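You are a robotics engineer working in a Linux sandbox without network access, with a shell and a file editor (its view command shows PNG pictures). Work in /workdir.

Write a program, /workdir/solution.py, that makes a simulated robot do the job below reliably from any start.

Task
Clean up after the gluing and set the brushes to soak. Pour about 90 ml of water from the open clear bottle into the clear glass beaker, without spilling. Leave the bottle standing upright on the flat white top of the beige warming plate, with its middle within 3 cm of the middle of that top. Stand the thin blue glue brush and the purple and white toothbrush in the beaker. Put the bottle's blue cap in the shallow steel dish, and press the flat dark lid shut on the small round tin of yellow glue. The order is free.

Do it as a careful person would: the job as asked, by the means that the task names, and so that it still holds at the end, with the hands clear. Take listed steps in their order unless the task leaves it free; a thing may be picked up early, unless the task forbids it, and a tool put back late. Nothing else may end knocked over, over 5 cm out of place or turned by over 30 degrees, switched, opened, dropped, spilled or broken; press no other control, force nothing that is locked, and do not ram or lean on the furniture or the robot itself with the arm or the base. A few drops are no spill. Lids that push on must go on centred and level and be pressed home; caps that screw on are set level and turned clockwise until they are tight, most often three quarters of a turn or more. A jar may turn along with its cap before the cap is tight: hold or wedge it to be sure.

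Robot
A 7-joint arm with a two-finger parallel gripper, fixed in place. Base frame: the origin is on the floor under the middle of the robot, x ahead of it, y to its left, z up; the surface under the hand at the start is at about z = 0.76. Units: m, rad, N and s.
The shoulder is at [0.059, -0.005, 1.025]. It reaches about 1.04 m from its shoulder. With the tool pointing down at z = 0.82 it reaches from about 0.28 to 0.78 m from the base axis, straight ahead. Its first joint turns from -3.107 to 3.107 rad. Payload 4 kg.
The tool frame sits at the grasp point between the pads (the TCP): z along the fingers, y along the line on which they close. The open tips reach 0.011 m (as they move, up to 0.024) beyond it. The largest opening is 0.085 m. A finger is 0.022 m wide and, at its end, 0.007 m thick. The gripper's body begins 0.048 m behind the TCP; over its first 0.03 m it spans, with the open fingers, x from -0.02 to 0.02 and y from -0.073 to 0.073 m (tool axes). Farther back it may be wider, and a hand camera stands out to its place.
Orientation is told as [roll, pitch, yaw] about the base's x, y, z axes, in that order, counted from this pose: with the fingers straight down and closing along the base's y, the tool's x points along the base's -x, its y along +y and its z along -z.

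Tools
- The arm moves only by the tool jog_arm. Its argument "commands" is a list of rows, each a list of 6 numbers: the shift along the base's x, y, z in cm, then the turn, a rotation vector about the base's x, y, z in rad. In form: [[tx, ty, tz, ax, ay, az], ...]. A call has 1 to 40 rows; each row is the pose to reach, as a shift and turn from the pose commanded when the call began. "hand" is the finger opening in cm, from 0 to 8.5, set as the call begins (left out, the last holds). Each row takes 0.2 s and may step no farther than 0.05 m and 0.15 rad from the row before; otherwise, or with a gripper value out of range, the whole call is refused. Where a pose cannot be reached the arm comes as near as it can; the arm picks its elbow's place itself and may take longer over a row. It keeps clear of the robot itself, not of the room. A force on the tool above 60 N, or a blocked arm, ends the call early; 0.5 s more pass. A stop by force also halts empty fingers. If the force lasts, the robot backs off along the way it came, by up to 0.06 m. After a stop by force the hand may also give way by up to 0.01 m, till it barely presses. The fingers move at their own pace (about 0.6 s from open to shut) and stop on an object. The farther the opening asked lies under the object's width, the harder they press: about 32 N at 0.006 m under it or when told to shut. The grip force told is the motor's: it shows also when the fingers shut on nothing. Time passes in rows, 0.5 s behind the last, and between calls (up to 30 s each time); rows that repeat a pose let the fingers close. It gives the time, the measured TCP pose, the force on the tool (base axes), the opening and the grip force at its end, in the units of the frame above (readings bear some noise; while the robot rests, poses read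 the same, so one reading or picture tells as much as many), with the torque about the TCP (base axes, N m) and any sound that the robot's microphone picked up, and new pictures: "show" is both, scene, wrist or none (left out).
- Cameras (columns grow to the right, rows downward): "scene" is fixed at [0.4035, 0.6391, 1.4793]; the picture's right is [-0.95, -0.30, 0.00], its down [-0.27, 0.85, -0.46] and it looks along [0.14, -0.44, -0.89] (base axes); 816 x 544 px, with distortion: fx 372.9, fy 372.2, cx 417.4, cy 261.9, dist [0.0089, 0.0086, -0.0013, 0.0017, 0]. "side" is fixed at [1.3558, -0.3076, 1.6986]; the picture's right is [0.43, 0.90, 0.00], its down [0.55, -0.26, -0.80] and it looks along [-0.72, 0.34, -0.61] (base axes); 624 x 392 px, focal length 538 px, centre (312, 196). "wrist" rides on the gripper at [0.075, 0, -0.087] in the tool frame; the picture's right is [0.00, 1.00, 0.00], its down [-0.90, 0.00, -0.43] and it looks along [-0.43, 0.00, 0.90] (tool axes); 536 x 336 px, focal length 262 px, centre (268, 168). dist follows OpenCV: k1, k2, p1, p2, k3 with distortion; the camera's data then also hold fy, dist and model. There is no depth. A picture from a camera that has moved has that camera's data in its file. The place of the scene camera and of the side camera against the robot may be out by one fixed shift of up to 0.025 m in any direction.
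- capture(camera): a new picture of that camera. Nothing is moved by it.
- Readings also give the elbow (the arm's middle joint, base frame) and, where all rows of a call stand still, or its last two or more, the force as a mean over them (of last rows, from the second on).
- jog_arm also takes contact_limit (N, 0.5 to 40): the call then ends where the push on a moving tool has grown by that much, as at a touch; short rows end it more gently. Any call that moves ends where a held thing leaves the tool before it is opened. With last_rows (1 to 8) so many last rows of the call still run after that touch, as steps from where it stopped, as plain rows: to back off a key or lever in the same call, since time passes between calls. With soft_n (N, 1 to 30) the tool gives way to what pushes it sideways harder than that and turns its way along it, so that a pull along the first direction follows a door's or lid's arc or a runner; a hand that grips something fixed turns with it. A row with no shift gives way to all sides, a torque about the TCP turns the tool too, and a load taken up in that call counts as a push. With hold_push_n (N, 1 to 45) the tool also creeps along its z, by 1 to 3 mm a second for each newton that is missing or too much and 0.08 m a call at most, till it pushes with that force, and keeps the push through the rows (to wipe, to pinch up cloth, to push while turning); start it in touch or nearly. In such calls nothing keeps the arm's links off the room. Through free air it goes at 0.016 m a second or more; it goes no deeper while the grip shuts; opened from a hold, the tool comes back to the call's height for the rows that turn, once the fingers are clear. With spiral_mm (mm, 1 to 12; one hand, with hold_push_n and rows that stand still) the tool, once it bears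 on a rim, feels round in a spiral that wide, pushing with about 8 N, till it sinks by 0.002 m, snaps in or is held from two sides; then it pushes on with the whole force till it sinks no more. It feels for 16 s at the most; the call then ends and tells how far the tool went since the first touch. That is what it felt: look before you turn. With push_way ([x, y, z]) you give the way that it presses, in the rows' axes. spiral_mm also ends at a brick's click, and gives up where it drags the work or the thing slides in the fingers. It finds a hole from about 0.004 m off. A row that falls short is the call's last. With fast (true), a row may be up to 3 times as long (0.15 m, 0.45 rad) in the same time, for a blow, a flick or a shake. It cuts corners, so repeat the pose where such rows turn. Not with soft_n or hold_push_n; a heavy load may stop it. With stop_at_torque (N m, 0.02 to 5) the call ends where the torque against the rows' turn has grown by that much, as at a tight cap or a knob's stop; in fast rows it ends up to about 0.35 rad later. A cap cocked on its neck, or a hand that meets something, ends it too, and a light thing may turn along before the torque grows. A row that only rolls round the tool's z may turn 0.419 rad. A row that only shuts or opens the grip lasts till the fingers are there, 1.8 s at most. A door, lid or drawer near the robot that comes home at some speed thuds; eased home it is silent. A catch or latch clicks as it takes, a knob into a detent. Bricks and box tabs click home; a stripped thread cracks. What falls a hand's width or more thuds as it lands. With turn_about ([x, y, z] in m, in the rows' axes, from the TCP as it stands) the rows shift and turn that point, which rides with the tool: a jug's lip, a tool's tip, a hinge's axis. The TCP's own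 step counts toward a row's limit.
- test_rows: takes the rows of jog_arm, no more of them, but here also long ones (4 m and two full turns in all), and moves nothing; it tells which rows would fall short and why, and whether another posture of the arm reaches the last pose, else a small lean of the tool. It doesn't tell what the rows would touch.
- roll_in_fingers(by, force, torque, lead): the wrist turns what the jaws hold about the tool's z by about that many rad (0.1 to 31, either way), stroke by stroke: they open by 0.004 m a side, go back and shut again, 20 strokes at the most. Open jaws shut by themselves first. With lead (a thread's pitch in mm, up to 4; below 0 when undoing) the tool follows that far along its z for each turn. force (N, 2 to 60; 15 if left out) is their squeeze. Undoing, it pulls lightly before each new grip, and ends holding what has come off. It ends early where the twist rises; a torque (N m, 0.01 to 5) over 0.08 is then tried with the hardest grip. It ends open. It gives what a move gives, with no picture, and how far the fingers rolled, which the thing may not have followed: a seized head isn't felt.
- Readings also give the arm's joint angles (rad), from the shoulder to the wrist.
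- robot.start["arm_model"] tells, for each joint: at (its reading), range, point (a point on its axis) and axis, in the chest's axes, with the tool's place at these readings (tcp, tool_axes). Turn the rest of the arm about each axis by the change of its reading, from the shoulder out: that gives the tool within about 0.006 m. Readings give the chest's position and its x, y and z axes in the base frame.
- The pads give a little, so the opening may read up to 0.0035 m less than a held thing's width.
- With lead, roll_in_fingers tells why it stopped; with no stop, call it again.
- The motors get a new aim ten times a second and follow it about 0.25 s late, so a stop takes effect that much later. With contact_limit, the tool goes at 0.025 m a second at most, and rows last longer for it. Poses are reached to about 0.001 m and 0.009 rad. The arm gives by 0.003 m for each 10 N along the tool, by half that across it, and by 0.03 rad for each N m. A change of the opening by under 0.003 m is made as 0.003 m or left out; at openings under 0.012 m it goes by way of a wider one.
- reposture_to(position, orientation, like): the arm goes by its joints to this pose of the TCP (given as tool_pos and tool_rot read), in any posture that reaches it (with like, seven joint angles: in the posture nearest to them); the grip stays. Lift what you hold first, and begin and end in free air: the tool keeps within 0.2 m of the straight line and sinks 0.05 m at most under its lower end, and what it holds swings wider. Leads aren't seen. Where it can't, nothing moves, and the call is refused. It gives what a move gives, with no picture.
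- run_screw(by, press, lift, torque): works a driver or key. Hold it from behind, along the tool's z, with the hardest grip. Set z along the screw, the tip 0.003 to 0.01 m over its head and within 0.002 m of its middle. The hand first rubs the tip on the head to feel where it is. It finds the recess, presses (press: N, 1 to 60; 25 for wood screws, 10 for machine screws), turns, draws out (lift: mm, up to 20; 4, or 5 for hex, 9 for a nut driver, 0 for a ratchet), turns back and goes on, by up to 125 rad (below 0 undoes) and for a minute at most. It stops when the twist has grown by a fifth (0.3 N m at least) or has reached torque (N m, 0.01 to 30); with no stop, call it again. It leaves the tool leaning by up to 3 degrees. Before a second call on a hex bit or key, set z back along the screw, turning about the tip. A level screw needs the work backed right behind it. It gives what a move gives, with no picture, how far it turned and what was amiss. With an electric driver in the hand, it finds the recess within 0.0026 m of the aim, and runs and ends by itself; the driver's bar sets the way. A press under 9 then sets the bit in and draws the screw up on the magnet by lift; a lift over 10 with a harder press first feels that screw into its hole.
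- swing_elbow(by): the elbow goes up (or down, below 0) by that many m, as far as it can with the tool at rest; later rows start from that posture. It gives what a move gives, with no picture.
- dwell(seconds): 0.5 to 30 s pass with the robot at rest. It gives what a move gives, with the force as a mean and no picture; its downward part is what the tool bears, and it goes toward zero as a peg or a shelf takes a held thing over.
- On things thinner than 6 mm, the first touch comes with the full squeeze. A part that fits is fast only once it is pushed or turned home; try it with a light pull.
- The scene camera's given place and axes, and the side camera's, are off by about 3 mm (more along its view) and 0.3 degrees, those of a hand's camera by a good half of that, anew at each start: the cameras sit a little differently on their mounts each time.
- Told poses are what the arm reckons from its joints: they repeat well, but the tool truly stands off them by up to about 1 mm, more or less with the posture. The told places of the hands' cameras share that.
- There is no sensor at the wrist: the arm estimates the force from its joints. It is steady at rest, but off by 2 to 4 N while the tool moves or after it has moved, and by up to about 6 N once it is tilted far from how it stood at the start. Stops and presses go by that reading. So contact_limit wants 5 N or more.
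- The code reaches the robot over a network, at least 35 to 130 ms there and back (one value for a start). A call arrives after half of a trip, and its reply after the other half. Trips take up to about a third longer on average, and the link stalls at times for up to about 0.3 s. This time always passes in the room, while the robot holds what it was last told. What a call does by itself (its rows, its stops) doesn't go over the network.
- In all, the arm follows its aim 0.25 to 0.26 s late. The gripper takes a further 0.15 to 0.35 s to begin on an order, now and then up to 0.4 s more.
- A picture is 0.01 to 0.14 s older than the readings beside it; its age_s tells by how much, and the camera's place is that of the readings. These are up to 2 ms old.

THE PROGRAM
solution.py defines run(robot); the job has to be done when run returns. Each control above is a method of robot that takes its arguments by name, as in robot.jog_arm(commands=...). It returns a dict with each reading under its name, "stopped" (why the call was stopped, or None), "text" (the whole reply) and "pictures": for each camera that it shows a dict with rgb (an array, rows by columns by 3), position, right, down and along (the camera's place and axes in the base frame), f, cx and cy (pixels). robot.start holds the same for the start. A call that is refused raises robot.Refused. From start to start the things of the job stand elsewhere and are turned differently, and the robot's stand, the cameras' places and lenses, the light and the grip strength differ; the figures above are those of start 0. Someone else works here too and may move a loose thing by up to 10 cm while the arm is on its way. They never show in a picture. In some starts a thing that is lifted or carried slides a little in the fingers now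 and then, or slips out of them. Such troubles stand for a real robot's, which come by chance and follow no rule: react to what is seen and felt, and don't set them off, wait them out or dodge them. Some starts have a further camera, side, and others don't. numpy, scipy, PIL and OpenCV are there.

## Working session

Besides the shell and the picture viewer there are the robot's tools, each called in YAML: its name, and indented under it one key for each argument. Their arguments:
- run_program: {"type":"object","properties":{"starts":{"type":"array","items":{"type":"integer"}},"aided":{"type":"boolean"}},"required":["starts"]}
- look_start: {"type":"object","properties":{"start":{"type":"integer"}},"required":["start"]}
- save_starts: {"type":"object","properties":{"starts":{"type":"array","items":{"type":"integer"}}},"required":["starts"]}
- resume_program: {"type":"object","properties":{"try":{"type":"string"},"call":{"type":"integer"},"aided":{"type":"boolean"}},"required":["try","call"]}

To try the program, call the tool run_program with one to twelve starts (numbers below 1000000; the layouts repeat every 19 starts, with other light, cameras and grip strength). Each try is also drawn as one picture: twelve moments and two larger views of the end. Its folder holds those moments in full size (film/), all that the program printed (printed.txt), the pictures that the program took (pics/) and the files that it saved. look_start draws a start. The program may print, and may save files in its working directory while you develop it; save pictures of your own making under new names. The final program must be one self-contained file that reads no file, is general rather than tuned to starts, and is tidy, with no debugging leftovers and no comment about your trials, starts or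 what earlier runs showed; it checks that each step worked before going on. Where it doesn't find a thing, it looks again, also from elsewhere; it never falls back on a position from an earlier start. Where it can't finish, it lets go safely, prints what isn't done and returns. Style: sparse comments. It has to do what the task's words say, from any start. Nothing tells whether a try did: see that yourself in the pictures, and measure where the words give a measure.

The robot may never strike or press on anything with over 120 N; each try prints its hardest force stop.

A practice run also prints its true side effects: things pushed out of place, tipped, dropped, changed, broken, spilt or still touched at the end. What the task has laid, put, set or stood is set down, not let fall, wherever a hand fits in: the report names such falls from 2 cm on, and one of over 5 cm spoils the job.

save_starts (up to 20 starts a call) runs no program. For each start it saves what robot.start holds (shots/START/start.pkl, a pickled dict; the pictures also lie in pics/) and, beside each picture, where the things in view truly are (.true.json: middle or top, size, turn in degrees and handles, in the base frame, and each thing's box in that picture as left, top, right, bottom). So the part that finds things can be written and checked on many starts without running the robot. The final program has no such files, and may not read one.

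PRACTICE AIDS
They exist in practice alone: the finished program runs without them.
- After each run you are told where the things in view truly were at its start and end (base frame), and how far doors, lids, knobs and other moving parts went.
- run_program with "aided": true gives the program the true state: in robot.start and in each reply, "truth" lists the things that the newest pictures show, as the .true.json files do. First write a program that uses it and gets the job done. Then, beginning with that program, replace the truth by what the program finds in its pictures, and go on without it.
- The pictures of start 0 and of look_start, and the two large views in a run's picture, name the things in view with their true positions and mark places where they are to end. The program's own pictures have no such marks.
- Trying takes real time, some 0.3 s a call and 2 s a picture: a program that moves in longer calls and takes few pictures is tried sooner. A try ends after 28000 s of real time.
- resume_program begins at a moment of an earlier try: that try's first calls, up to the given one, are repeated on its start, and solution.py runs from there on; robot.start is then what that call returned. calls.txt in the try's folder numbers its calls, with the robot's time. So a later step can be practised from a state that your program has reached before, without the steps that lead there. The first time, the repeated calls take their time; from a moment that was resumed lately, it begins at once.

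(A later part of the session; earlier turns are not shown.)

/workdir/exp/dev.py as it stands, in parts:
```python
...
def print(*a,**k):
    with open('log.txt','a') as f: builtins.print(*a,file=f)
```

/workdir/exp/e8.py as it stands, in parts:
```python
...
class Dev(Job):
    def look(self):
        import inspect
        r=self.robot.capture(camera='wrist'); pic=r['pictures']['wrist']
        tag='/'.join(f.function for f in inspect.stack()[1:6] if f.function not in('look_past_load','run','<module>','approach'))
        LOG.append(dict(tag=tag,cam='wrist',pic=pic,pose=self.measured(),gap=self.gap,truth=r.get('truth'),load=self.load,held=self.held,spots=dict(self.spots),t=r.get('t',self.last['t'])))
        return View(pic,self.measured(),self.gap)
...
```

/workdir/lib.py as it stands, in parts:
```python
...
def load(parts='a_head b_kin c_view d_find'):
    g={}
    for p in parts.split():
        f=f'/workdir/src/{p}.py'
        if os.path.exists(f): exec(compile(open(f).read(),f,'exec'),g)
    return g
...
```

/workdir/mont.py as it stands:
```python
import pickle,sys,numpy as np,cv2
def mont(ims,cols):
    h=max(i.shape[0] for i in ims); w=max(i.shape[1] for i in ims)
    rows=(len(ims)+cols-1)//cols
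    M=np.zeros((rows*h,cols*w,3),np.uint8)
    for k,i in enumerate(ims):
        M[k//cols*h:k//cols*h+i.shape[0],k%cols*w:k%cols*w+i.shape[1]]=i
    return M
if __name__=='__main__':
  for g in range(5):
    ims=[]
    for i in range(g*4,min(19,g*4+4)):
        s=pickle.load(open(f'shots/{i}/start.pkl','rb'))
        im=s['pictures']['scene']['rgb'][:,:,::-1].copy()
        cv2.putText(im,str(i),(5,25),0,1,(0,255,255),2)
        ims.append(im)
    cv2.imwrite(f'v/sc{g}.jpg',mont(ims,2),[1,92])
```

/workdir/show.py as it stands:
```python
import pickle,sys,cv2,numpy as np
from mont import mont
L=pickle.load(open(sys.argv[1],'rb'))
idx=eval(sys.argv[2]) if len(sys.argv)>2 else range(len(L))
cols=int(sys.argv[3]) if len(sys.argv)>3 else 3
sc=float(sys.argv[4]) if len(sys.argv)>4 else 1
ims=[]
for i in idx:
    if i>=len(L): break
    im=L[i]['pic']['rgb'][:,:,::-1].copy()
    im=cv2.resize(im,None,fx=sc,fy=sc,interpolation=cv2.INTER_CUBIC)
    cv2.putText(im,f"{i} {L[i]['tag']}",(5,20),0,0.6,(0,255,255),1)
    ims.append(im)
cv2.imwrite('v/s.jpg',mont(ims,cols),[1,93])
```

run_program:
  starts: [76,77,78,79,80,81]
  aided: true

```text
start 76: the program crashed; ended at 250 s after 113 calls; force stops 0; side effects: none; picture: runs/011_start76/film.png
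truly, at the start (base frame, m): rinse bottle middle [0.366, 0.1, 0.828], turned -100.0 degrees; lab beaker middle [0.312, 0.324, 0.807], turned 52.0 degrees; warming plate top [0.547, -0.03, 0.834], turned -90.0 degrees; glue brush middle [0.318, 0.451, 0.766], turned 47.0 degrees; toothbrush middle [0.334, 0.576, 0.765], turned -9.0 degrees; cap middle [0.48, 0.52, 0.773], turned -90.0 degrees; screw dish middle [0.435, 0.4, 0.774], turned -90.0 degrees; tin of ultraviolet glue middle [0.768, 0.264, 0.77], turned -113.0 degrees; cell charger plug middle [0.268, 0.2, 0.865], turned 90.0 degrees; cell charger cord middle [0.353, 0.182, 0.775]; glue tin lid middle [0.5, 0.29, 0.764], turned -90.0 degrees; warming plate plug middle [0.268, 0.0, 0.865], turned 90.0 degrees; tool pot middle [0.605, 0.288, 0.809], turned -90.0 degrees; cell charger middle [0.547, 0.17, 0.774], turned 90.0 degrees; cell charger key middle [0.598, 0.203, 0.786], slid to -0.0 (shut 0.0, open 0.002); alcohol dish middle [0.61, 0.48, 0.844], slid to -0.0 (shut 0.0, open 0.007)
truly, at the end (base frame, m): rinse bottle middle [0.366, 0.1, 0.828], turned -100.0 degrees; lab beaker middle [0.312, 0.324, 0.807], turned 52.0 degrees; warming plate top [0.547, -0.03, 0.834], turned -90.0 degrees; glue brush middle [0.301, 0.327, 0.826], turned -65.0 degrees; toothbrush middle [0.302, 0.332, 0.85], turned -31.0 degrees; cap middle [0.436, 0.4, 0.782], turned -180.0 degrees; screw dish middle [0.435, 0.4, 0.774], turned -90.0 degrees; tin of ultraviolet glue middle [0.774, 0.268, 0.77], turned -108.0 degrees; cell charger plug middle [0.268, 0.2, 0.865], turned 90.0 degrees; cell charger cord middle [0.353, 0.182, 0.775]; warming plate plug middle [0.268, 0.0, 0.865], turned 90.0 degrees; cell charger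 middle [0.547, 0.17, 0.774], turned 90.0 degrees; tool pot middle [0.605, 0.288, 0.809], turned -90.0 degrees; alcohol dish middle [0.61, 0.48, 0.844], slid to -0.0 (shut 0.0, open 0.007); cell charger key middle [0.598, 0.203, 0.786], slid to -0.0 (shut 0.0, open 0.002); warming plate cord middle [0.358, -0.019, 0.774]
truly, parts that move: cell charger key slides from 0 (shut) to 2 (open) mm: -0 at the start, -0 to -0 on the way, -0 at the end; alcohol dish slides from 0 (shut) to 7 (open) mm: -0 at the start, -0 to -0 on the way, -0 at the end; warming plate key slides from 0 (shut) to 2 (open) mm: -0 at the start, -0 to -0 on the way, -0 at the end; warming plate dial turns from -90 (shut) to 90 (open) degrees: -90 at the start, -90 to -90 on the way, -90 at the end; ultraviolet box lid turns from 0 (shut) to 100 (open) degrees: -0 at the start, -0 to -0 on the way, -0 at the end; ultraviolet lamp box key slides from 0 (shut) to 2 (open) mm: -0 at the start, -0 to -0 on the way, -0 at the end; screen cleaner spray trigger turns from 0 (shut) to 20 (open) degrees: -0 at the start, -0 to -0 on the way, -0 at the end
Traceback (most recent call last):
  File "solution.py", line 1103, in run
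    save()
    ~~~~^^
  File "solution.py", line 1034, in save
    def save(name='log.pkl'): pickle.dump(LOG,open(name,'wb'))
                              ~~~~~~~~~~~^^^^^^^^^^^^^^^^^^^^^
_pickle.PicklingError: Can't pickle <class '<run_path>.Spot'>: import of module '<run_path>' failed

start 77: the program crashed; ended at 235 s after 113 calls; force stops 0; side effects: none; picture: runs/011_start77/film.png
truly, at the start (base frame, m): rinse bottle middle [0.506, 0.276, 0.828], turned -27.0 degrees; lab beaker middle [0.381, 0.263, 0.807], turned -7.0 degrees; warming plate top [0.647, -0.08, 0.834], turned -90.0 degrees; glue brush middle [0.627, 0.471, 0.766], turned 89.0 degrees; toothbrush middle [0.44, 0.49, 0.765], turned 0.0 degrees; cap middle [0.58, 0.47, 0.773], turned -90.0 degrees; screw dish middle [0.421, 0.395, 0.774], turned -166.0 degrees; tin of ultraviolet glue middle [0.86, 0.18, 0.77], turned 72.0 degrees; cell charger plug middle [0.368, 0.15, 0.865], turned 90.0 degrees
truly, at the end (base frame, m): rinse bottle middle [0.506, 0.276, 0.828], turned -27.0 degrees; lab beaker middle [0.381, 0.263, 0.807], turned -7.0 degrees; warming plate top [0.647, -0.08, 0.834], turned -90.0 degrees; glue brush middle [0.392, 0.244, 0.832], turned 104.0 degrees; toothbrush middle [0.37, 0.288, 0.852], turned -61.0 degrees; cap middle [0.42, 0.396, 0.782], turned -90.0 degrees; screw dish middle [0.421, 0.395, 0.774], turned -166.0 degrees; tin of ultraviolet glue middle [0.859, 0.184, 0.77], turned 71.0 degrees; cell charger plug middle [0.368, 0.15, 0.865], turned 90.0 degrees; cell charger cord middle [0.453, 0.131, 0.775]; warming plate plug middle [0.368, -0.05, 0.865], turned 90.0 degrees; cell charger middle [0.647, 0.12, 0.774], turned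 90.0 degrees; tool pot middle [0.705, 0.238, 0.809], turned -90.0 degrees; warming plate cord middle [0.458, -0.069, 0.774]
truly, parts that move: cell charger key slides from 0 (shut) to 2 (open) mm: -0 at the start, -0 to -0 on the way, -0 at the end; ultraviolet box lid turns from 0 (shut) to 100 (open) degrees: -0 at the start, -0 to -0 on the way, -0 at the end; warming plate dial turns from -90 (shut) to 90 (open) degrees: -90 at the start, -90 to -90 on the way, -90 at the end; alcohol dish slides from 0 (shut) to 7 (open) mm: -0 at the start, -0 to -0 on the way, -0 at the end; screen cleaner spray trigger turns from 0 (shut) to 20 (open) degrees: -0 at the start, -0 to -0 on the way, -0 at the end; warming plate key slides from 0 (shut) to 2 (open) mm: -0 at the start, -0 to -0 on the way, -0 at the end; ultraviolet lamp box key slides from 0 (shut) to 2 (open) mm: -0 at the start, -0 to -0 on the way, -0 at the end
Traceback (most recent call last):
  File "solution.py", line 1103, in run
    save()
    ~~~~^^
  File "solution.py", line 1034, in save
    def save(name='log.pkl'): pickle.dump(LOG,open(name,'wb'))
                              ~~~~~~~~~~~^^^^^^^^^^^^^^^^^^^^^
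_pickle.PicklingError: Can't pickle <class '<run_path>.Spot'>: import of module '<run_path>' failed

start 78: the program crashed; ended at 213 s after 93 calls; force stops 0; side effects: none; picture: runs/011_start78/film.png
truly, at the start (base frame, m): rinse bottle middle [0.311, 0.159, 0.828], turned 124.0 degrees; lab beaker middle [0.248, 0.3, 0.807], turned 59.0 degrees; warming plate top [0.497, -0.13, 0.834], turned -90.0 degrees; glue brush middle [0.557, 0.433, 0.766], turned 175.0 degrees; toothbrush middle [0.28, 0.426, 0.765], turned -157.0 degrees; cap middle [0.43, 0.42, 0.773], turned -90.0 degrees; screw dish middle [0.385, 0.3, 0.774], turned -90.0 degrees; tin of ultraviolet glue middle [0.725, 0.34, 0.77], turned -3.0 degrees; cell charger plug middle [0.218, 0.1, 0.865], turned 90.0 degrees; cell charger cord middle [0.303, 0.082, 0.775]; black wiping cloth middle [0.345, 0.552, 0.772], its own corners [[0.283, 0.58, 0.764], [0.294, 0.529, 0.782], [0.388, 0.519, 0.791], [0.41, 0.543, 0.76]], 36% lying open
truly, at the end (base frame, m): rinse bottle middle [0.311, 0.159, 0.828], turned 124.0 degrees; lab beaker middle [0.248, 0.3, 0.807], turned 59.0 degrees; warming plate top [0.497, -0.13, 0.834], turned -90.0 degrees; glue brush middle [0.557, 0.433, 0.766], turned 175.0 degrees; toothbrush middle [0.28, 0.426, 0.765], turned -157.0 degrees; cap middle [0.385, 0.301, 0.782], turned -90.0 degrees; screw dish middle [0.385, 0.3, 0.774], turned -90.0 degrees; tin of ultraviolet glue middle [0.732, 0.339, 0.77], turned 1.0 degrees; black wiping cloth middle [0.345, 0.552, 0.772], its own corners [[0.283, 0.58, 0.764], [0.294, 0.529, 0.782], [0.388, 0.519, 0.791], [0.41, 0.543, 0.76]], 36% lying open; alcohol dish middle [0.56, 0.38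, 0.844], slid to -0.0 (shut 0.0, open 0.007); white glue crumb middle [0.435, 0.564, 0.761], turned -90.0 degrees; alcohol dispenser middle [0.56, 0.38, 0.797], turned -90.0 degrees; cell charger plug middle [0.218, 0.1, 0.865], turned 90.0 degrees; blue back cover middle [0.535, 0.601, 0.761], turned 178.0 degrees; teal screwdriver middle [0.349, 0.755, 0.768], turned 13.0 degrees
truly, parts that move: alcohol dish slides from 0 (shut) to 7 (open) mm: -0 at the start, -0 to -0 on the way, -0 at the end; cell charger key slides from 0 (shut) to 2 (open) mm: -0 at the start, -0 to -0 on the way, -0 at the end; warming plate dial turns from -90 (shut) to 90 (open) degrees: -90 at the start, -90 to -90 on the way, -90 at the end; ultraviolet box lid turns from 0 (shut) to 100 (open) degrees: -0 at the start, -0 to -0 on the way, -0 at the end; screen cleaner spray trigger turns from 0 (shut) to 20 (open) degrees: -0 at the start, -0 to -0 on the way, -0 at the end; warming plate key slides from 0 (shut) to 2 (open) mm: -0 at the start, -0 to -0 on the way, -0 at the end; ultraviolet lamp box key slides from 0 (shut) to 2 (open) mm: -0 at the start, -0 to -0 on the way, -0 at the end
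Traceback (most recent call last):
  File "solution.py", line 1103, in run
    save()
    ~~~~^^
  File "solution.py", line 1034, in save
    def save(name='log.pkl'): pickle.dump(LOG,open(name,'wb'))
                              ~~~~~~~~~~~^^^^^^^^^^^^^^^^^^^^^
_pickle.PicklingError: Can't pickle <class '<run_path>.Spot'>: import of module '<run_path>' failed

start 79: the program crashed; ended at 259 s after 113 calls; force stops 0; side effects: none; picture: runs/011_start79/film.png
truly, at the start (base frame, m): rinse bottle middle [0.4, 0.162, 0.828], turned -140.0 degrees; lab beaker middle [0.269, 0.289, 0.807], turned 74.0 degrees; warming plate top [0.547, -0.13, 0.834], turned -90.0 degrees; glue brush middle [0.543, 0.388, 0.766], turned -85.0 degrees; toothbrush middle [0.34, 0.44, 0.765], turned 0.0 degrees; cap middle [0.48, 0.42, 0.773], turned -90.0 degrees; screw dish middle [0.444, 0.306, 0.774], turned 50.0 degrees; tin of ultraviolet glue middle [0.716, 0.095, 0.77], turned 63.0 degrees; cell charger plug middle [0.268, 0.1, 0.865], turned 90.0 degrees; warming plate plug middle [0.268, -0.1, 0.865], turned 90.0 degrees; cell charger middle [0.547, 0.07, 0.774], turned 90.0 degrees; cell charger cord middle [0.353, 0.082, 0.775]; cell charger key middle [0.598, 0.103, 0.786], slid to -0.0 (shut 0.0, open 0.002); warming plate middle [0.547, -0.13, 0.797], turned 90.0 degrees; tool pot middle [0.605, 0.188, 0.809], turned -90.0 degrees; glue tin lid middle [0.5, 0.19, 0.764], turned -90.0 degrees
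truly, at the end (base frame, m): rinse bottle middle [0.4, 0.162, 0.828], turned -140.0 degrees; lab beaker middle [0.269, 0.289, 0.807], turned 74.0 degrees; warming plate top [0.547, -0.13, 0.834], turned -90.0 degrees; glue brush middle [0.255, 0.295, 0.828], turned -16.0 degrees; toothbrush middle [0.256, 0.294, 0.849], turned -16.0 degrees; cap middle [0.444, 0.307, 0.782], turned 76.0 degrees; screw dish middle [0.444, 0.306, 0.774], turned 50.0 degrees; tin of ultraviolet glue middle [0.712, 0.101, 0.77], turned 66.0 degrees; cell charger plug middle [0.268, 0.1, 0.865], turned 90.0 degrees; cell charger cord middle [0.353, 0.082, 0.775]; warming plate plug middle [0.268, -0.1, 0.865], turned 90.0 degrees; black wiping cloth middle [0.395, 0.552, 0.772], its own corners [[0.333, 0.58, 0.764], [0.344, 0.529, 0.782], [0.438, 0.519, 0.791], [0.46, 0.543, 0.76]], 36% lying open; alcohol dish middle [0.61, 0.38, 0.844], slid to -0.0 (shut 0.0, open 0.007)
truly, parts that move: cell charger key slides from 0 (shut) to 2 (open) mm: -0 at the start, -0 to -0 on the way, -0 at the end; alcohol dish slides from 0 (shut) to 7 (open) mm: -0 at the start, -0 to -0 on the way, -0 at the end; ultraviolet box lid turns from 0 (shut) to 100 (open) degrees: -0 at the start, -0 to -0 on the way, -0 at the end; warming plate dial turns from -90 (shut) to 90 (open) degrees: -90 at the start, -90 to -90 on the way, -90 at the end; screen cleaner spray trigger turns from 0 (shut) to 20 (open) degrees: -0 at the start, -0 to -0 on the way, -0 at the end; warming plate key slides from 0 (shut) to 2 (open) mm: -0 at the start, -0 to -0 on the way, -0 at the end; ultraviolet lamp box key slides from 0 (shut) to 2 (open) mm: -0 at the start, -0 to -0 on the way, -0 at the end
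Traceback (most recent call last):
  File "solution.py", line 1103, in run
    save()
    ~~~~^^
  File "solution.py", line 1034, in save
    def save(name='log.pkl'): pickle.dump(LOG,open(name,'wb'))
                              ~~~~~~~~~~~^^^^^^^^^^^^^^^^^^^^^
_pickle.PicklingError: Can't pickle <class '<run_path>.Spot'>: import of module '<run_path>' failed

start 80: the program crashed; ended at 243 s after 114 calls; force stops 0; side effects: none; picture: runs/011_start80/film.png
truly, at the start (base frame, m): rinse bottle middle [0.321, 0.047, 0.828], turned -15.0 degrees; lab beaker middle [0.27, 0.392, 0.807], turned -90.0 degrees; warming plate top [0.497, -0.08, 0.834], turned -90.0 degrees; glue brush middle [0.664, 0.204, 0.766], turned -52.0 degrees; toothbrush middle [0.299, 0.495, 0.765], turned 17.0 degrees; cap middle [0.43, 0.47, 0.773], turned -90.0 degrees; screw dish middle [0.329, 0.259, 0.774], turned -54.0 degrees; tin of ultraviolet glue middle [0.721, 0.338, 0.77], turned -163.0 degrees; cell charger plug middle [0.218, 0.15, 0.865], turned 90.0 degrees; tool pot middle [0.555, 0.238, 0.809], turned -90.0 degrees; glue tin lid middle [0.45, 0.24, 0.764], turned -90.0 degrees; alcohol dish middle [0.56, 0.43, 0.844], slid to -0.0 (shut 0.0, open 0.007); cell charger cord middle [0.303, 0.132, 0.775]; cell charger key middle [0.548, 0.153, 0.786], slid to -0.0 (shut 0.0, open 0.002); cell charger middle [0.497, 0.12, 0.774], turned 90.0 degrees
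truly, at the end (base frame, m): rinse bottle middle [0.321, 0.047, 0.828], turned -15.0 degrees; lab beaker middle [0.27, 0.392, 0.807], turned -90.0 degrees; warming plate top [0.497, -0.08, 0.834], turned -90.0 degrees; glue brush middle [0.256, 0.397, 0.829], turned -41.0 degrees; toothbrush middle [0.248, 0.389, 0.848], turned -14.0 degrees; cap middle [0.33, 0.261, 0.782], turned -15.0 degrees; screw dish middle [0.329, 0.259, 0.774], turned -54.0 degrees; tin of ultraviolet glue middle [0.717, 0.343, 0.77], turned -163.0 degrees; cell charger plug middle [0.218, 0.15, 0.865], turned 90.0 degrees; cell charger cord middle [0.303, 0.132, 0.775]; alcohol dish middle [0.56, 0.43, 0.844], slid to -0.0 (shut 0.0, open 0.007); black wiping cloth middle [0.345, 0.602, 0.772], its own corners [[0.283, 0.63, 0.764], [0.294, 0.579, 0.782], [0.388, 0.569, 0.791], [0.41, 0.593, 0.76]], 36% lying open; alcohol dispenser middle [0.56, 0.43, 0.797], turned -90.0 degrees; tool pot middle [0.555, 0.238, 0.809], turned -90.0 degrees
truly, parts that move: alcohol dish slides from 0 (shut) to 7 (open) mm: -0 at the start, -0 to -0 on the way, -0 at the end; cell charger key slides from 0 (shut) to 2 (open) mm: -0 at the start, -0 to -0 on the way, -0 at the end; warming plate dial turns from -90 (shut) to 90 (open) degrees: -90 at the start, -90 to -90 on the way, -90 at the end; ultraviolet box lid turns from 0 (shut) to 100 (open) degrees: -0 at the start, -0 to -0 on the way, -0 at the end; screen cleaner spray trigger turns from 0 (shut) to 20 (open) degrees: -0 at the start, -0 to -0 on the way, -0 at the end; warming plate key slides from 0 (shut) to 2 (open) mm: -0 at the start, -0 to -0 on the way, -0 at the end; ultraviolet lamp box key slides from 0 (shut) to 2 (open) mm: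 -0 at the start, -0 to -0 on the way, -0 at the end
Traceback (most recent call last):
  File "solution.py", line 1103, in run
    save()
    ~~~~^^
  File "solution.py", line 1034, in save
    def save(name='log.pkl'): pickle.dump(LOG,open(name,'wb'))
                              ~~~~~~~~~~~^^^^^^^^^^^^^^^^^^^^^
_pickle.PicklingError: Can't pickle <class '<run_path>.Spot'>: import of module '<run_path>' failed

start 81: the program crashed; ended at 260 s after 113 calls; force stops 0; side effects: none; picture: runs/011_start81/film.png
truly, at the start (base frame, m): rinse bottle middle [0.264, 0.294, 0.828], turned 59.0 degrees; lab beaker middle [0.253, 0.394, 0.807], turned 179.0 degrees; warming plate top [0.497, -0.03, 0.834], turned -90.0 degrees; glue brush middle [0.475, 0.57, 0.766], turned -88.0 degrees; toothbrush middle [0.269, 0.552, 0.765], turned -144.0 degrees; cap middle [0.43, 0.52, 0.773], turned -90.0 degrees; screw dish middle [0.385, 0.4, 0.774], turned -90.0 degrees; tin of ultraviolet glue middle [0.643, 0.516, 0.77], turned -144.0 degrees; cell charger plug middle [0.218, 0.2, 0.865], turned 90.0 degrees
truly, at the end (base frame, m): rinse bottle middle [0.264, 0.294, 0.828], turned 59.0 degrees; lab beaker middle [0.253, 0.394, 0.807], turned 179.0 degrees; warming plate top [0.497, -0.03, 0.834], turned -90.0 degrees; glue brush middle [0.235, 0.391, 0.829], turned -8.0 degrees; toothbrush middle [0.232, 0.405, 0.846], turned -22.0 degrees; cap middle [0.386, 0.398, 0.782], turned -45.0 degrees; screw dish middle [0.385, 0.4, 0.774], turned -90.0 degrees; tin of ultraviolet glue middle [0.644, 0.517, 0.77], turned -144.0 degrees; cell charger plug middle [0.218, 0.2, 0.865], turned 90.0 degrees; cell charger cord middle [0.303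, 0.182, 0.775]; alcohol dish middle [0.56, 0.48, 0.844], slid to -0.0 (shut 0.0, open 0.007); warming plate plug middle [0.218, 0.0, 0.865], turned 90.0 degrees; tool pot middle [0.555, 0.288, 0.809], turned -90.0 degrees; black wiping cloth middle [0.345, 0.652, 0.772], its own corners [[0.283, 0.68, 0.764], [0.294, 0.629, 0.782], [0.388, 0.619, 0.791], [0.41, 0.643, 0.76]], 36% lying open; alcohol dispenser middle [0.56, 0.48, 0.797], turned -90.0 degrees; cell charger middle [0.497, 0.17, 0.774], turned 90.0 degrees
truly, parts that move: cell charger key slides from 0 (shut) to 2 (open) mm: -0 at the start, -0 to -0 on the way, -0 at the end; alcohol dish slides from 0 (shut) to 7 (open) mm: -0 at the start, -0 to -0 on the way, -0 at the end; warming plate key slides from 0 (shut) to 2 (open) mm: -0 at the start, -0 to -0 on the way, -0 at the end; warming plate dial turns from -90 (shut) to 90 (open) degrees: -90 at the start, -90 to -90 on the way, -90 at the end; ultraviolet box lid turns from 0 (shut) to 100 (open) degrees: -0 at the start, -0 to -0 on the way, -0 at the end; ultraviolet lamp box key slides from 0 (shut) to 2 (open) mm: -0 at the start, -0 to -0 on the way, -0 at the end; screen cleaner spray trigger turns from 0 (shut) to 20 (open) degrees: -0 at the start, -0 to -0 on the way, -0 at the end
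Traceback (most recent call last):
  File "solution.py", line 1103, in run
    save()
    ~~~~^^
  File "solution.py", line 1034, in save
    def save(name='log.pkl'): pickle.dump(LOG,open(name,'wb'))
                              ~~~~~~~~~~~^^^^^^^^^^^^^^^^^^^^^
_pickle.PicklingError: Can't pickle <class '<run_path>.Spot'>: import of module '<run_path>' failed
```

```bash
cd /workdir && sed -i 's/spots=dict(self.spots)/spots={k:tuple(v) for k,v in self.spots.items()}/' exp/e8.py && cat runs/011_start76/log.txt; echo; cat runs/011_start78/log.txt; for s in 77 79 80 81; do echo == $s; grep -v plan runs/011_start$s/log.txt | cut -c1-330; done; ls runs/011_start76 runs/011_start76/pics | head -50
```

```text
stow_cap () 45.7
  plan 67.5 19 q [ 0.8  0.8 -0.   0.7 -0.1  1.6  0.7] [np.float64(0.48), np.float64(0.084)] 0.1
  detect 20 cap 1 True [0.4806 0.5215] [0.48, 0.52, 0.773]
  plan 86.1 0 q [ 1.   0.4  0.   1.3  0.2  1.3 -1. ] [np.float64(0.705), np.float64(0.058)] 0.1
  detect 21 dish 1 True [0.4363 0.3994] [0.435, 0.4, 0.774]
  jog 92.5 [0.4356 0.4003 0.8018] 2.5 | force: [-1.9, -0.2, 1.3] | wrist_torque: [-0.06, -0.26, 0.44] | finger_gap: 0.0467 | finger_force: 21.1 | stopped in row 6: the force on the tool changed by as much as was asked; the commanded pose now lies on the row's line, as far along as the tool got
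shut_tin () 97.4
  plan 102.9 64 q [ 0.8  0.5  0.   1.2  0.3  1.5 -1.6] [np.float64(0.57), np.float64(0.077)] 0.1
  detect 22 lid 1 True [0.5    0.2897] [0.5, 0.29, 0.764]
  plan 119.4 0 q [ 0.5  0.7 -0.   0.9  0.2  1.3 -0.5] [np.float64(0.754), np.float64(0.11)] 0.1
  detect 23 tin 1 True [0.7687 0.2636] [0.768, 0.264, 0.77]
soak ('glue brush',) 150.4
  plan 155.8 46 q [ 1.   0.5 -0.   1.1 -0.   1.7 -0.2] [np.float64(0.361), np.float64(0.058)] 0.3
  detect 24 glue brush 1 True [0.2724 0.401 ] [0.318, 0.451, 0.766]
  plan 175.7 65 q [ 1.3  0.4  0.   1.4  0.4  1.6 -2.1] [np.float64(0.375), np.float64(0.018)] 0.2
  detect 25 beaker 1 True [0.3136 0.3262] [0.312, 0.324, 0.807]
  plan 202.5 14 q [ 1.  -0.1  0.   2.   0.1  0.8 -0.3] [np.float64(0.543), np.float64(0.059)] 0.0
soak ('toothbrush',) 202.5
  plan 209.7 34 q [ 1.3  0.8 -0.4  0.7  0.7  1.7 -1.6] [np.float64(0.338), np.float64(0.028)] 0.3
  detect 28 toothbrush 1 True [0.2498 0.5887] [0.334, 0.576, 0.765]
  plan 225.8 68 q [ 0.8  0.4 -0.8  1.5  0.6  1.6 -2.2] [np.float64(0.435), np.float64(0.072)] 0.2
  detect 29 beaker 1 True [0.3134 0.326 ] [0.312, 0.324, 0.807]
  plan 249.7 14 q [ 0.9 -0.1 -0.1  2.   0.1  0.8 -0.2] [np.float64(0.544), np.float64(0.057)] 0.0

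stow_cap () 48.1
  plan 71.1 0 q [ 0.8  0.6 -0.   0.9  0.   1.6 -0.9] [np.float64(0.425), np.float64(0.077)] 0.1
  detect 20 cap 1 True [0.4313 0.4205] [0.43, 0.42, 0.773]
  plan 86.5 0 q [ 0.8  0.3 -0.   1.5  0.   1.4 -0.8] [np.float64(0.638), np.float64(0.074)] 0.1
  detect 21 dish 1 True [0.3861 0.3006] [0.385, 0.3, 0.774]
  jog 92.9 [0.3855 0.3007 0.7998] 2.9 | force: [-0.5, 0.6, 0.2] | wrist_torque: [-0.21, -0.07, -0.16] | finger_gap: 0.0468 | finger_force: 34.6 | stopped in row 6: the force on the tool changed by as much as was asked; the commanded pose now lies on the row's line, as far along as the tool got
shut_tin () 97.5
  plan 102.7 64 q [ 0.7  0.3  0.   1.5  0.3  1.3 -1.5] [np.float64(0.562), np.float64(0.079)] 0.1
  detect 22 lid 1 True [0.4502 0.1893] [0.45, 0.19, 0.764]
  plan 119.0 0 q [ 0.6  0.7 -0.   0.8  0.2  1.4 -0.6] [np.float64(0.659), np.float64(0.104)] 0.1
  detect 23 tin 1 True [0.7256 0.3398] [0.725, 0.34, 0.77]
  jog 126.4 [0.7252 0.3398 0.8029] 126.4 | force: [0.3, 0.9, -0.2] | wrist_torque: [-0.23, 0.11, 0.06] | finger_gap: 0.062 | finger_force: 31.7 | stopped in row 10: the force on the tool changed by as much as was asked; the commanded pose now lies on the row's line, as far along as the tool got
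soak ('glue brush',) 149.3
FAILED the arm finds no free way
soak ('toothbrush',) 151.6
  plan 163.6 28 q [ 1.   0.5 -0.   1.1  0.   1.5  2.5] [np.float64(0.497), np.float64(0.061)] 0.3
  detect 25 toothbrush 1 True [0.2625 0.4182] [0.28, 0.426, 0.765]
  plan 178.5 30 q [ 1.2  0.3  0.   1.4  0.1  1.3 -0.8] [np.float64(0.7), np.float64(0.044)] 0.3
  detect 26 toothbrush 1 True [0.3603 0.46  ] [0.28, 0.426, 0.765]
  plan 193.4 28 q [ 1.   0.5  0.   1.1 -0.   1.5  2.5] [np.float64(0.5), np.float64(0.059)] 0.3
  detect 27 toothbrush 1 True [0.262 0.418] [0.28, 0.426, 0.765]
  plan 208.4 30 q [ 1.2  0.3  0.   1.4  0.1  1.3 -0.8] [np.float64(0.698), np.float64(0.044)] 0.3
  detect 28 toothbrush 1 True [0.3591 0.4597] [0.28, 0.426, 0.765]
FAILED the toothbrush doesn't stay where it was seen
== 77
stow_cap () 44.1
  detect 20 cap 1 True [0.5796 0.4698] [0.58, 0.47, 0.773]
  detect 21 dish 1 True [0.4189 0.3945] [0.421, 0.395, 0.774]
  jog 89.8 [0.418  0.3947 0.8019] t: 89.8 | force: [1.0, -0.5, 0.5] | wrist_torque: [0.03, 0.0, 0.02] | finger_gap: 0.0468 | finger_force: 23.5 | stopped in row 6: the force on the tool changed by as much as was asked; the commanded pose now lies on the row's line, as far along as the tool got
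shut_tin () 94.8
  detect 22 lid 1 True [0.5975 0.2385] [0.6, 0.24, 0.764]
  detect 23 tin 1 True [0.8566 0.1782] [0.86, 0.18, 0.77]
  jog 127.9 [0.8545 0.1763 0.801 ] 127.9 | force: [1.5, -1.3, 1.6] | wrist_torque: [-0.05, 0.0, 0.51] | finger_gap: 0.0628 | finger_force: 24.2 | stopped in row 12: the force on the tool changed by as much as was asked; the commanded pose now lies on the row's line, as far along as the tool got
  jog 137.5 [0.8548 0.1796 0.7801] orque: [0.0, 0.17, 0.5] | finger_gap: 0.0619 | finger_force: 23.0 | the tool went since the first touch: [-0.0001, 0.0034, -0.0208] | heard: snap | stopped in row 5: it sank and bears again, or is held from two sides; the commanded pose is now the measured one
soak ('glue brush',) 143.3
  detect 24 glue brush 1 True [0.6241 0.3993] [0.627, 0.471, 0.766]
  detect 25 beaker 1 True [0.3815 0.2609] [0.381, 0.263, 0.807]
soak ('toothbrush',) 187.8
  detect 28 toothbrush 1 True [0.3519 0.4894] [0.44, 0.49, 0.765]
  detect 29 beaker 1 True [0.3828 0.2634] [0.381, 0.263, 0.807]
== 79
stow_cap () 45.6
  detect 20 cap 1 True [0.48   0.4193] [0.48, 0.42, 0.773]
  detect 21 dish 1 True [0.4429 0.3065] [0.444, 0.306, 0.774]
  jog 102.8 [0.4429 0.3067 0.8002] 2.8 | force: [-0.5, 0.6, -0.3] | wrist_torque: [-0.22, -0.05, 0.06] | finger_gap: 0.0455 | finger_force: 41.7 | stopped in row 6: the force on the tool changed by as much as was asked; the commanded pose now lies on the row's line, as far along as the tool got
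shut_tin () 107.5
  detect 22 lid 1 True [0.4998 0.1884] [0.5, 0.19, 0.764]
  detect 23 tin 1 True [0.7142 0.095 ] [0.716, 0.095, 0.77]
  jog 153.3 [0.7101 0.1001 0.7882] ue: [-0.08, -0.04, 0.1] | finger_gap: 0.0632 | finger_force: 41.1 | the tool went since the first touch: [-0.0045, 0.0055, -0.0013] | heard: snap | stopped in row 5: it sank and bears again, or is held from two sides; the commanded pose is now the measured one
soak ('glue brush',) 158.4
  detect 24 glue brush 1 True [0.537  0.4577] [0.543, 0.388, 0.766]
  detect 25 beaker 1 True [0.2696 0.2899] [0.269, 0.289, 0.807]
soak ('toothbrush',) 212.9
  detect 28 toothbrush 1 True [0.2529 0.44  ] [0.34, 0.44, 0.765]
  detect 29 beaker 1 True [0.2697 0.2903] [0.269, 0.289, 0.807]
== 80
stow_cap () 44.1
  detect 20 cap 1 True [0.4322 0.4701] [0.43, 0.47, 0.773]
  detect 21 dish 1 True [0.33   0.2604] [0.329, 0.259, 0.774]
  jog 90.3 [0.3309 0.2601 0.8022] 90.3 | force: [-0.5, 0.6, 2.1] | wrist_torque: [-0.19, -0.11, 0.06] | finger_gap: 0.0468 | finger_force: 36.5 | stopped in row 6: the force on the tool changed by as much as was asked; the commanded pose now lies on the row's line, as far along as the tool got
shut_tin () 95.2
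  detect 22 lid 1 True [0.449  0.2387] [0.45, 0.24, 0.764]
  detect 23 tin 1 True [0.7199 0.3356] [0.721, 0.338, 0.77]
  jog 133.2 [0.7195 0.3355 0.8025] .2 | force: [-1.8, 2.2, 1.0] | wrist_torque: [-0.28, -0.43, -0.09] | finger_gap: 0.0632 | finger_force: 36.2 | stopped in row 10: the force on the tool changed by as much as was asked; the commanded pose now lies on the row's line, as far along as the tool got
  jog 140.4 [0.7146 0.3427 0.796 ] ue: [-0.11, 0.0, -0.04] | finger_gap: 0.0632 | finger_force: 36.4 | the tool went since the first touch: [-0.0051, 0.0071, -0.0062] | heard: snap | stopped in row 5: it sank and bears again, or is held from two sides; the commanded pose is now the measured one
soak ('glue brush',) 145.7
  detect 24 glue brush 1 True [0.6195 0.2572] [0.664, 0.204, 0.766]
  detect 25 beaker 1 True [0.2685 0.3898] [0.27, 0.392, 0.807]
soak ('toothbrush',) 195.3
  detect 28 toothbrush 1 True [0.218  0.4674] [0.299, 0.495, 0.765]
  refused [0.32 0.38 1.07] [ 0.41  0.58 -0.57  1.18 -0.11  1.63  1.95]
  detect 29 beaker 1 True [0.2701 0.3875] [0.27, 0.392, 0.807]
== 81
stow_cap () 43.8
  detect 20 cap 1 True [0.4295 0.519 ] [0.43, 0.52, 0.773]
  detect 21 dish 1 True [0.3851 0.3978] [0.385, 0.4, 0.774]
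  jog 90.4 [0.3845 0.3971 0.8013] 0.4 | force: [-1.8, -1.4, 0.6] | wrist_torque: [0.06, -0.19, -0.17] | finger_gap: 0.0467 | finger_force: 39.6 | stopped in row 6: the force on the tool changed by as much as was asked; the commanded pose now lies on the row's line, as far along as the tool got
shut_tin () 95.3
  detect 22 lid 1 True [0.4485 0.2893] [0.45, 0.29, 0.764]
  detect 23 tin 1 True [0.6427 0.5141] [0.643, 0.516, 0.77]
  jog 129.1 [0.6418 0.5132 0.8034] .1 | force: [-0.5, -1.9, 0.1] | wrist_torque: [0.14, -0.06, -0.09] | finger_gap: 0.0633 | finger_force: 39.9 | stopped in row 10: the force on the tool changed by as much as was asked; the commanded pose now lies on the row's line, as far along as the tool got
  jog 134.1 [0.642  0.5152 0.7969] ue: [-0.2, -0.1, -0.09] | finger_gap: 0.0633 | finger_force: 39.8 | the tool went since the first touch: [-0.0002, 0.0018, -0.0061] | heard: snap | stopped in row 5: it sank and bears again, or is held from two sides; the commanded pose is now the measured one
soak ('glue brush',) 139.3
  detect 24 glue brush 1 True [0.4716 0.6408] [0.475, 0.57, 0.766]
  detect 25 beaker 1 True [0.2504 0.392 ] [0.253, 0.394, 0.807]
soak ('toothbrush',) 194.3
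  detect 28 toothbrush 1 True [0.3395 0.6048] [0.269, 0.552, 0.765]
  detect 29 beaker 1 True [0.2503 0.3922] [0.253, 0.394, 0.807]
runs/011_start76:
calls.txt
film
film.png
log.pkl
log.txt
pics
printed.txt
solution.py

runs/011_start76/pics:
000_scene.json
000_scene.png
000_side.json
000_side.png
000_wrist.json
000_wrist.png
003_wrist.json
003_wrist.png
005_wrist.json
005_wrist.png
007_wrist.json
007_wrist.png
010_wrist.json
010_wrist.png
012_wrist.json
012_wrist.png
015_wrist.json
015_wrist.png
017_wrist.json
017_wrist.png
019_wrist.json
019_wrist.png
022_wrist.json
022_wrist.png
024_wrist.json
024_wrist.png
026_wrist.json
026_wrist.png
029_wrist.json
029_wrist.png
031_wrist.json
031_wrist.png
033_wrist.json
033_wrist.png
036_wrist.json
036_wrist.png
038_wrist.json
038_wrist.png
041_wrist.json
```

View /workdir/runs/011_start76/film.png

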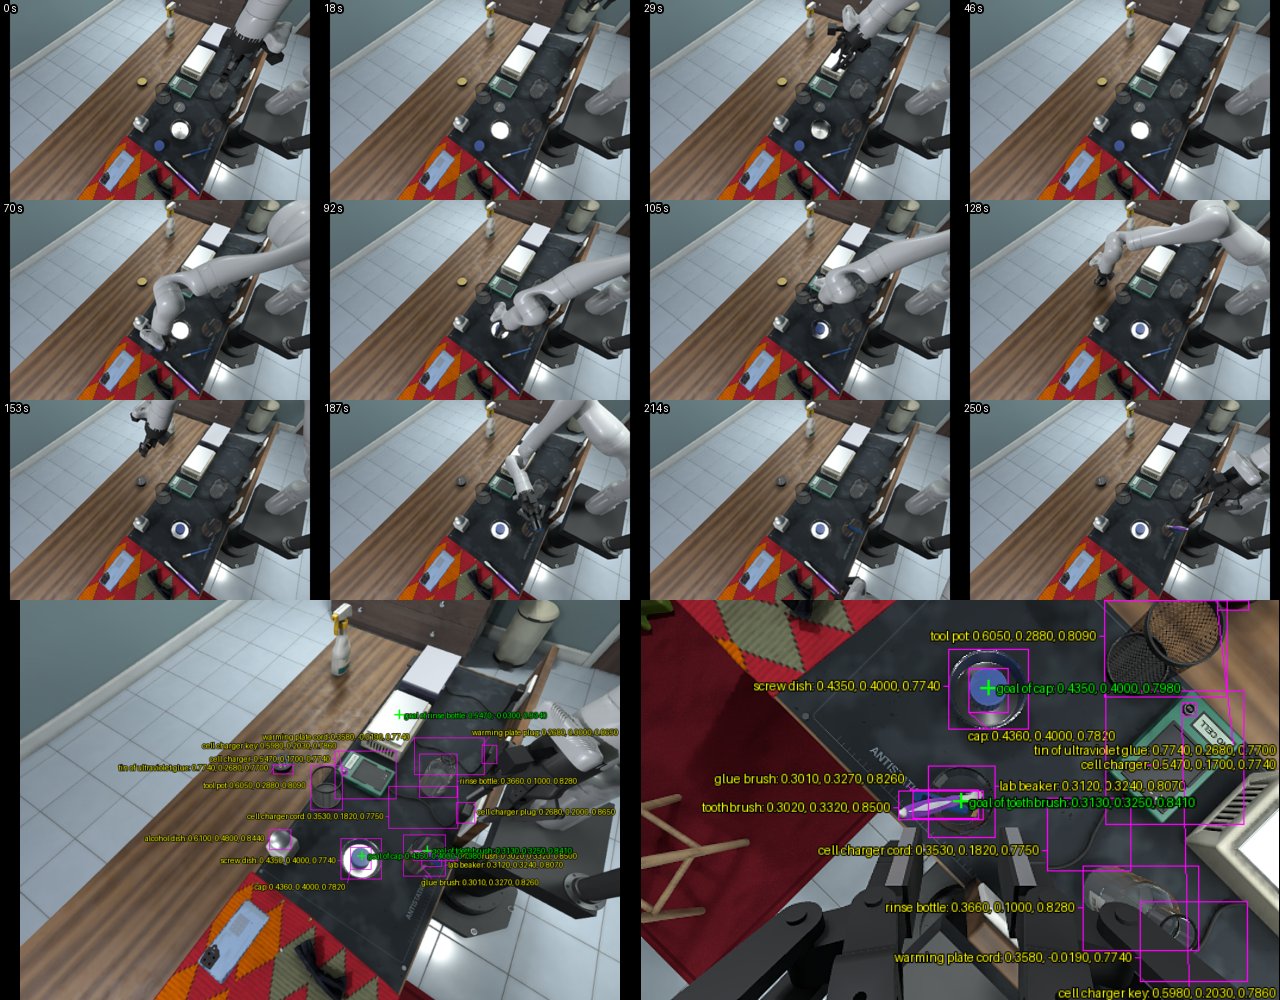

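```bash
cd /workdir && sed -n 52,80p runs/011_start76/calls.txt | cut -c1-260; cat runs/011_start76/printed.txt | head -5; ls runs/011_start78/pics | tail -20; cat runs/011_start78/pics/000_wrist.json | head -c 900; cat exp/e7.py
```

```text
52 89.3 s jog_arm
53 90.7 s jog_arm
54 92.5 s jog_arm
55 94.7 s jog_arm
56 97.4 s jog_arm
57 99.6 s jog_arm
58 102.9 s reposture_to
59 105.1 s jog_arm
60 105.2 s capture
61 106.9 s jog_arm
62 110.3 s jog_arm
63 112.9 s jog_arm
64 115.4 s jog_arm
65 119.4 s reposture_to
66 121.2 s jog_arm
67 121.3 s capture
68 123.4 s jog_arm
69 124.8 s jog_arm
70 127.7 s jog_arm
71 144.9 s jog_arm
72 147.5 s jog_arm
73 150.4 s jog_arm
74 152.6 s jog_arm
75 155.8 s reposture_to
76 157.9 s jog_arm
77 157.9 s capture
78 160.3 s jog_arm
79 164.4 s jog_arm
80 166.6 s jog_arm
Traceback (most recent call last):
054_wrist.json
054_wrist.png
063_wrist.json
063_wrist.png
075_wrist.json
075_wrist.png
084_wrist.json
084_wrist.png
095_wrist.json
095_wrist.png
100_wrist.json
100_wrist.png
105_wrist.json
105_wrist.png
110_wrist.json
110_wrist.png
115_wrist.json
115_wrist.png
117_wrist.json
117_wrist.png
{"position": [0.1051, 0.3301, 1.1899], "right": [0.0026, 1.0, 0.001], "down": [0.9041, -0.0028, 0.4272], "along": [0.4272, -0.0001, -0.9041], "f": 262.4, "cx": 268.0, "cy": 168.0, "age_s": 0.136}def run(robot):
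  try:
    a=Arm(robot); T=truth(robot.start)
    lid=np.array([0.5,0.29,0]); tin=np.array(T['tin of ultraviolet glue']['centre'])
    def trav(pose):
        a.reposture(pose,a.kin.posture(pose,np.array([0.]))[0])
    def st(tag):
        snap(a,tag); t=tb(LOG[-1]['truth'],'glue tin lid'); u=tb(LOG[-1]['truth'],'tin of ultraviolet glue')
        print(tag,t and (t['centre'],t['tilt']),u and u['centre'],a.measured()[0],brief(a.last))
    for lean in (0,0.5):
        R=hand_frame(0.,lean); p=np.array([0.74,0.1,0])
        trav((at_height(p,0.25)-[.1,0,0],R))
        for gap in (0.085,0.075,0.063,0.03,0.012,0.0):
            a.grip(gap); a.go((at_height(p,0.034),R))
            a.go((at_height(p,0.0),R),step=0.001,contact_limit=5)
            print('touch',lean,gap,a.gap,round(a.measured()[0][2]-TABLE,4),a.last['force'],round(float(tip_reach(a.gap)),4))
            a.go((at_height(p,0.034),R))
        a.go((at_height(p,0.25)-[.1,0,0],R))
    a.grip(0.085)
    lean=0.35; R=hand_frame(1.0,lean)
    h=tip_reach(.063)*np.cos(lean)+.011*np.sin(lean)+.0015
    off=tip_reach(.063)*np.sin(lean)-.006*np.cos(lean)
    g=(at_height(lid,h)-off*heading(1.0),R)
    trav(raised(g,0.28)); a.go(raised(g,0.08)); st('hover'); a.go(raised(g,0.03)); st('low'); a.go(g,step=0.005,contact_limit=8); a.grip(0.0,7); st('grip')
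    a.go(raised(g,0.28),step=0.03); st('up')
    R=hand_frame(0.3,lean); s=(at_height(tin,h+0.02)-off*heading(0.3)+[0.003,0.001,0],R)
    trav((s[0]+[-.1,0,.26],R)); a.go(raised(s,0.09)); st('over'); a.go(raised(s,0.04)); st('over2'); a.go(raised(s,0.006)); st('near')
    a.go(raised(s,-0.012),step=0.002,contact_limit=6); st('touch')
    a.follow([a.pose]*5,hold_push_n=28,spiral_mm=6,push_way=[0,0,-1]); a.pose=a.measured(); st('spiral')
    a.grip(0.085); a.go(raised(a.pose,0.08)); st('after')
    a.grip(0.0); a.go(raised(s,0.02)); a.go(raised(s,-0.01),step=0.002,contact_limit=30); st('press')
    a.go(raised(s,0.08)); a.grip(0.085); st('end')
  except Exception as e:
    import traceback; print(traceback.format_exc())
  save()
```

```bash
cd /workdir && cat > pv.py <<'EOF'
import sys,cv2,glob
from mont import mont
cols=int(sys.argv[1]); sc=float(sys.argv[2]); ims=[]
for a in sys.argv[3:]:
    r,s,n=a.split(':'); f=glob.glob(f'runs/{r}_start{s}/pics/{int(n):03d}_*.png')[0]
    im=cv2.resize(cv2.imread(f),None,fx=sc,fy=sc,interpolation=cv2.INTER_CUBIC); cv2.putText(im,a,(5,20),0,0.6,(0,255,255),1); ims.append(im)
cv2.imwrite('v/s.jpg',mont(ims,cols),[1,93])
EOF
ls runs/011_start76/pics/*.png | tail -12 | xargs -n1 basename | tr '\n' ' '; ls runs/011_start78/pics/*.png | tail -10 | xargs -n1 basename| tr '\n' ' '; python3 - <<'EOF'
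import pickle
L=pickle.load(open('/workdir/runs/010_start0/log.pkl','rb'))
print([l['tag'] for l in L]); print(L[5]['truth'][:3])
EOF
cat runs/010_start0/log.txt runs/010_start0/printed.txt 2>/dev/null | cut -c1-420 | tail -14
```

```text
054_wrist.png 063_wrist.png 075_wrist.png 084_wrist.png 097_wrist.png 106_wrist.png 108_wrist.png 117_wrist.png 121_wrist.png 130_wrist.png 132_wrist.png 140_wrist.png 054_wrist.png 063_wrist.png 075_wrist.png 084_wrist.png 095_wrist.png 100_wrist.png 105_wrist.png 110_wrist.png 115_wrist.png 117_wrist.png ['hover', 'low', 'grip', 'up', 'over', 'over2', 'near', 'touch', 'spiral', 'after', 'press', 'end']
[{'name': 'rinse bottle', 'centre': [0.366, 0.1, 0.828], 'size': [0.07, 0.07, 0.136], 'yaw': -100.0, 'tilt': 0, 'foot_top_z': [0.76, 0.896]}, {'name': 'lab beaker', 'centre': [0.312, 0.324, 0.807], 'size': [0.075, 0.071, 0.095], 'yaw': 52.0, 'tilt': 0, 'foot_top_z': [0.76, 0.855]}, {'name': 'warming plate', 'top': [0.547, -0.03, 0.834], 'size': [0.2, 0.11], 'yaw': -90.0}]
touch 0.5 0.012 0.0126 0.0267 [-0.5, 0.0, 0.9] 0.0245
touch 0.5 0.0 0.0 0.0263 [-0.6, 0.2, 0.3] 0.0243
hover ([0.5, 0.29, 0.764], 0) [0.768, 0.264, 0.77] [0.4995 0.2893 0.8615] t: 122.8 | force: [1.3, -0.1, -1.5] | wrist_torque: [0.09, 0.03, -0.03] | finger_gap: 0.0851 | finger_force: 0.1
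low ([0.5, 0.29, 0.764], 0) [0.768, 0.264, 0.77] [0.5001 0.2895 0.8111] t: 124.2 | force: [-0.2, -0.4, -0.4] | wrist_torque: [0.09, 0.02, -0.04] | finger_gap: 0.0851 | finger_force: 0.0
grip ([0.501, 0.29, 0.764], 1) [0.768, 0.264, 0.77] [0.5002 0.29   0.7813] t: 129.0 | force: [0.3, -1.7, -0.8] | mean force: [0.4, -1.32, -0.28] | wrist_torque: [0.27, 0.1, -0.12] | finger_gap: 0.0629 | finger_force: 31.4
up ([0.5, 0.29, 1.045], 1) [0.768, 0.264, 0.77] [0.4997 0.2893 1.0621] t: 131.9 | force: [0.6, -0.8, -2.1] | wrist_torque: [0.11, -0.07, -0.47] | finger_gap: 0.0629 | finger_force: 32.0
over ([0.771, 0.266, 0.875], 1) [0.768, 0.264, 0.77] [0.7705 0.2657 0.892 ] t: 136.9 | force: [0.1, 0.0, -0.1] | wrist_torque: [-0.02, 0.12, -0.23] | finger_gap: 0.0629 | finger_force: 31.6
over2 ([0.771, 0.266, 0.826], 1) [0.768, 0.264, 0.77] [0.7707 0.2658 0.8429] t: 138.3 | force: [0.9, -0.3, -0.8] | wrist_torque: [-0.12, 0.23, -0.06] | finger_gap: 0.0629 | finger_force: 31.6
near ([0.771, 0.266, 0.792], 1) [0.768, 0.264, 0.77] [0.7701 0.2656 0.8082] t: 139.6 | force: [-0.1, 1.0, -0.3] | wrist_torque: [-0.11, 0.1, -0.07] | finger_gap: 0.0629 | finger_force: 31.6
touch ([0.771, 0.266, 0.784], 0) [0.768, 0.264, 0.77] [0.7705 0.2659 0.8012] t: 142.1 | force: [0.5, -0.2, 1.2] | wrist_torque: [-0.03, 0.21, -0.16] | finger_gap: 0.0629 | finger_force: 32.4 | stopped in row 9: the force on the tool changed by as much as was asked; the commanded pose now lies on the row's line, as far along as the tool got
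spiral ([0.769, 0.264, 0.778], 0) [0.769, 0.264, 0.77] [0.7684 0.2638 0.7933] t: 149.6 | force: [-1.2, -0.7, 2.0] | mean force: [-0.62, -0.47, 8.41] | wrist_torque: [0.05, 0.13, -0.09] | finger_gap: 0.0629 | finger_force: 31.0 | the tool went since the first touch: [-0.0026, -0.0021, -0.008] | heard: snap | stopped in row 5: it sank and bears again, or is held from two sides; the commanded pose is now the measured on
after ([0.769, 0.264, 0.777], 0) [0.769, 0.264, 0.77] [0.768  0.2636 0.8724] t: 152.9 | force: [-0.5, 0.1, -1.4] | wrist_torque: [0.15, 0.0, -0.09] | finger_gap: 0.0851 | finger_force: 0.1
press ([0.769, 0.264, 0.777], 0) [0.769, 0.264, 0.77] [0.7708 0.2653 0.8069] t: 160.8 | force: [-8.1, -3.4, 17.0] | wrist_torque: [0.0, 0.36, 0.09] | finger_gap: 0.0 | finger_force: 22.6
end ([0.769, 0.264, 0.777], 0) [0.769, 0.264, 0.77] [0.7705 0.2647 0.8814] t: 164.7 | force: [0.5, -0.6, 0.1] | mean force: [0.64, -0.56, -0.07] | wrist_torque: [0.07, 0.12, -0.05] | finger_gap: 0.0851 | finger_force: 0.0
```

```bash
cd /workdir && python3 pv.py 3 1 011:76:54 011:76:63 011:76:75 011:76:84 011:76:97 011:76:106 011:76:108 011:76:117 011:76:132 011:78:100 011:78:105 011:76:140 && cp v/s.jpg v/a.jpg && python3 show.py runs/010_start0/log.pkl "[2,4,5,6,7,8]" 3 1
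```

```text
(no output)
```

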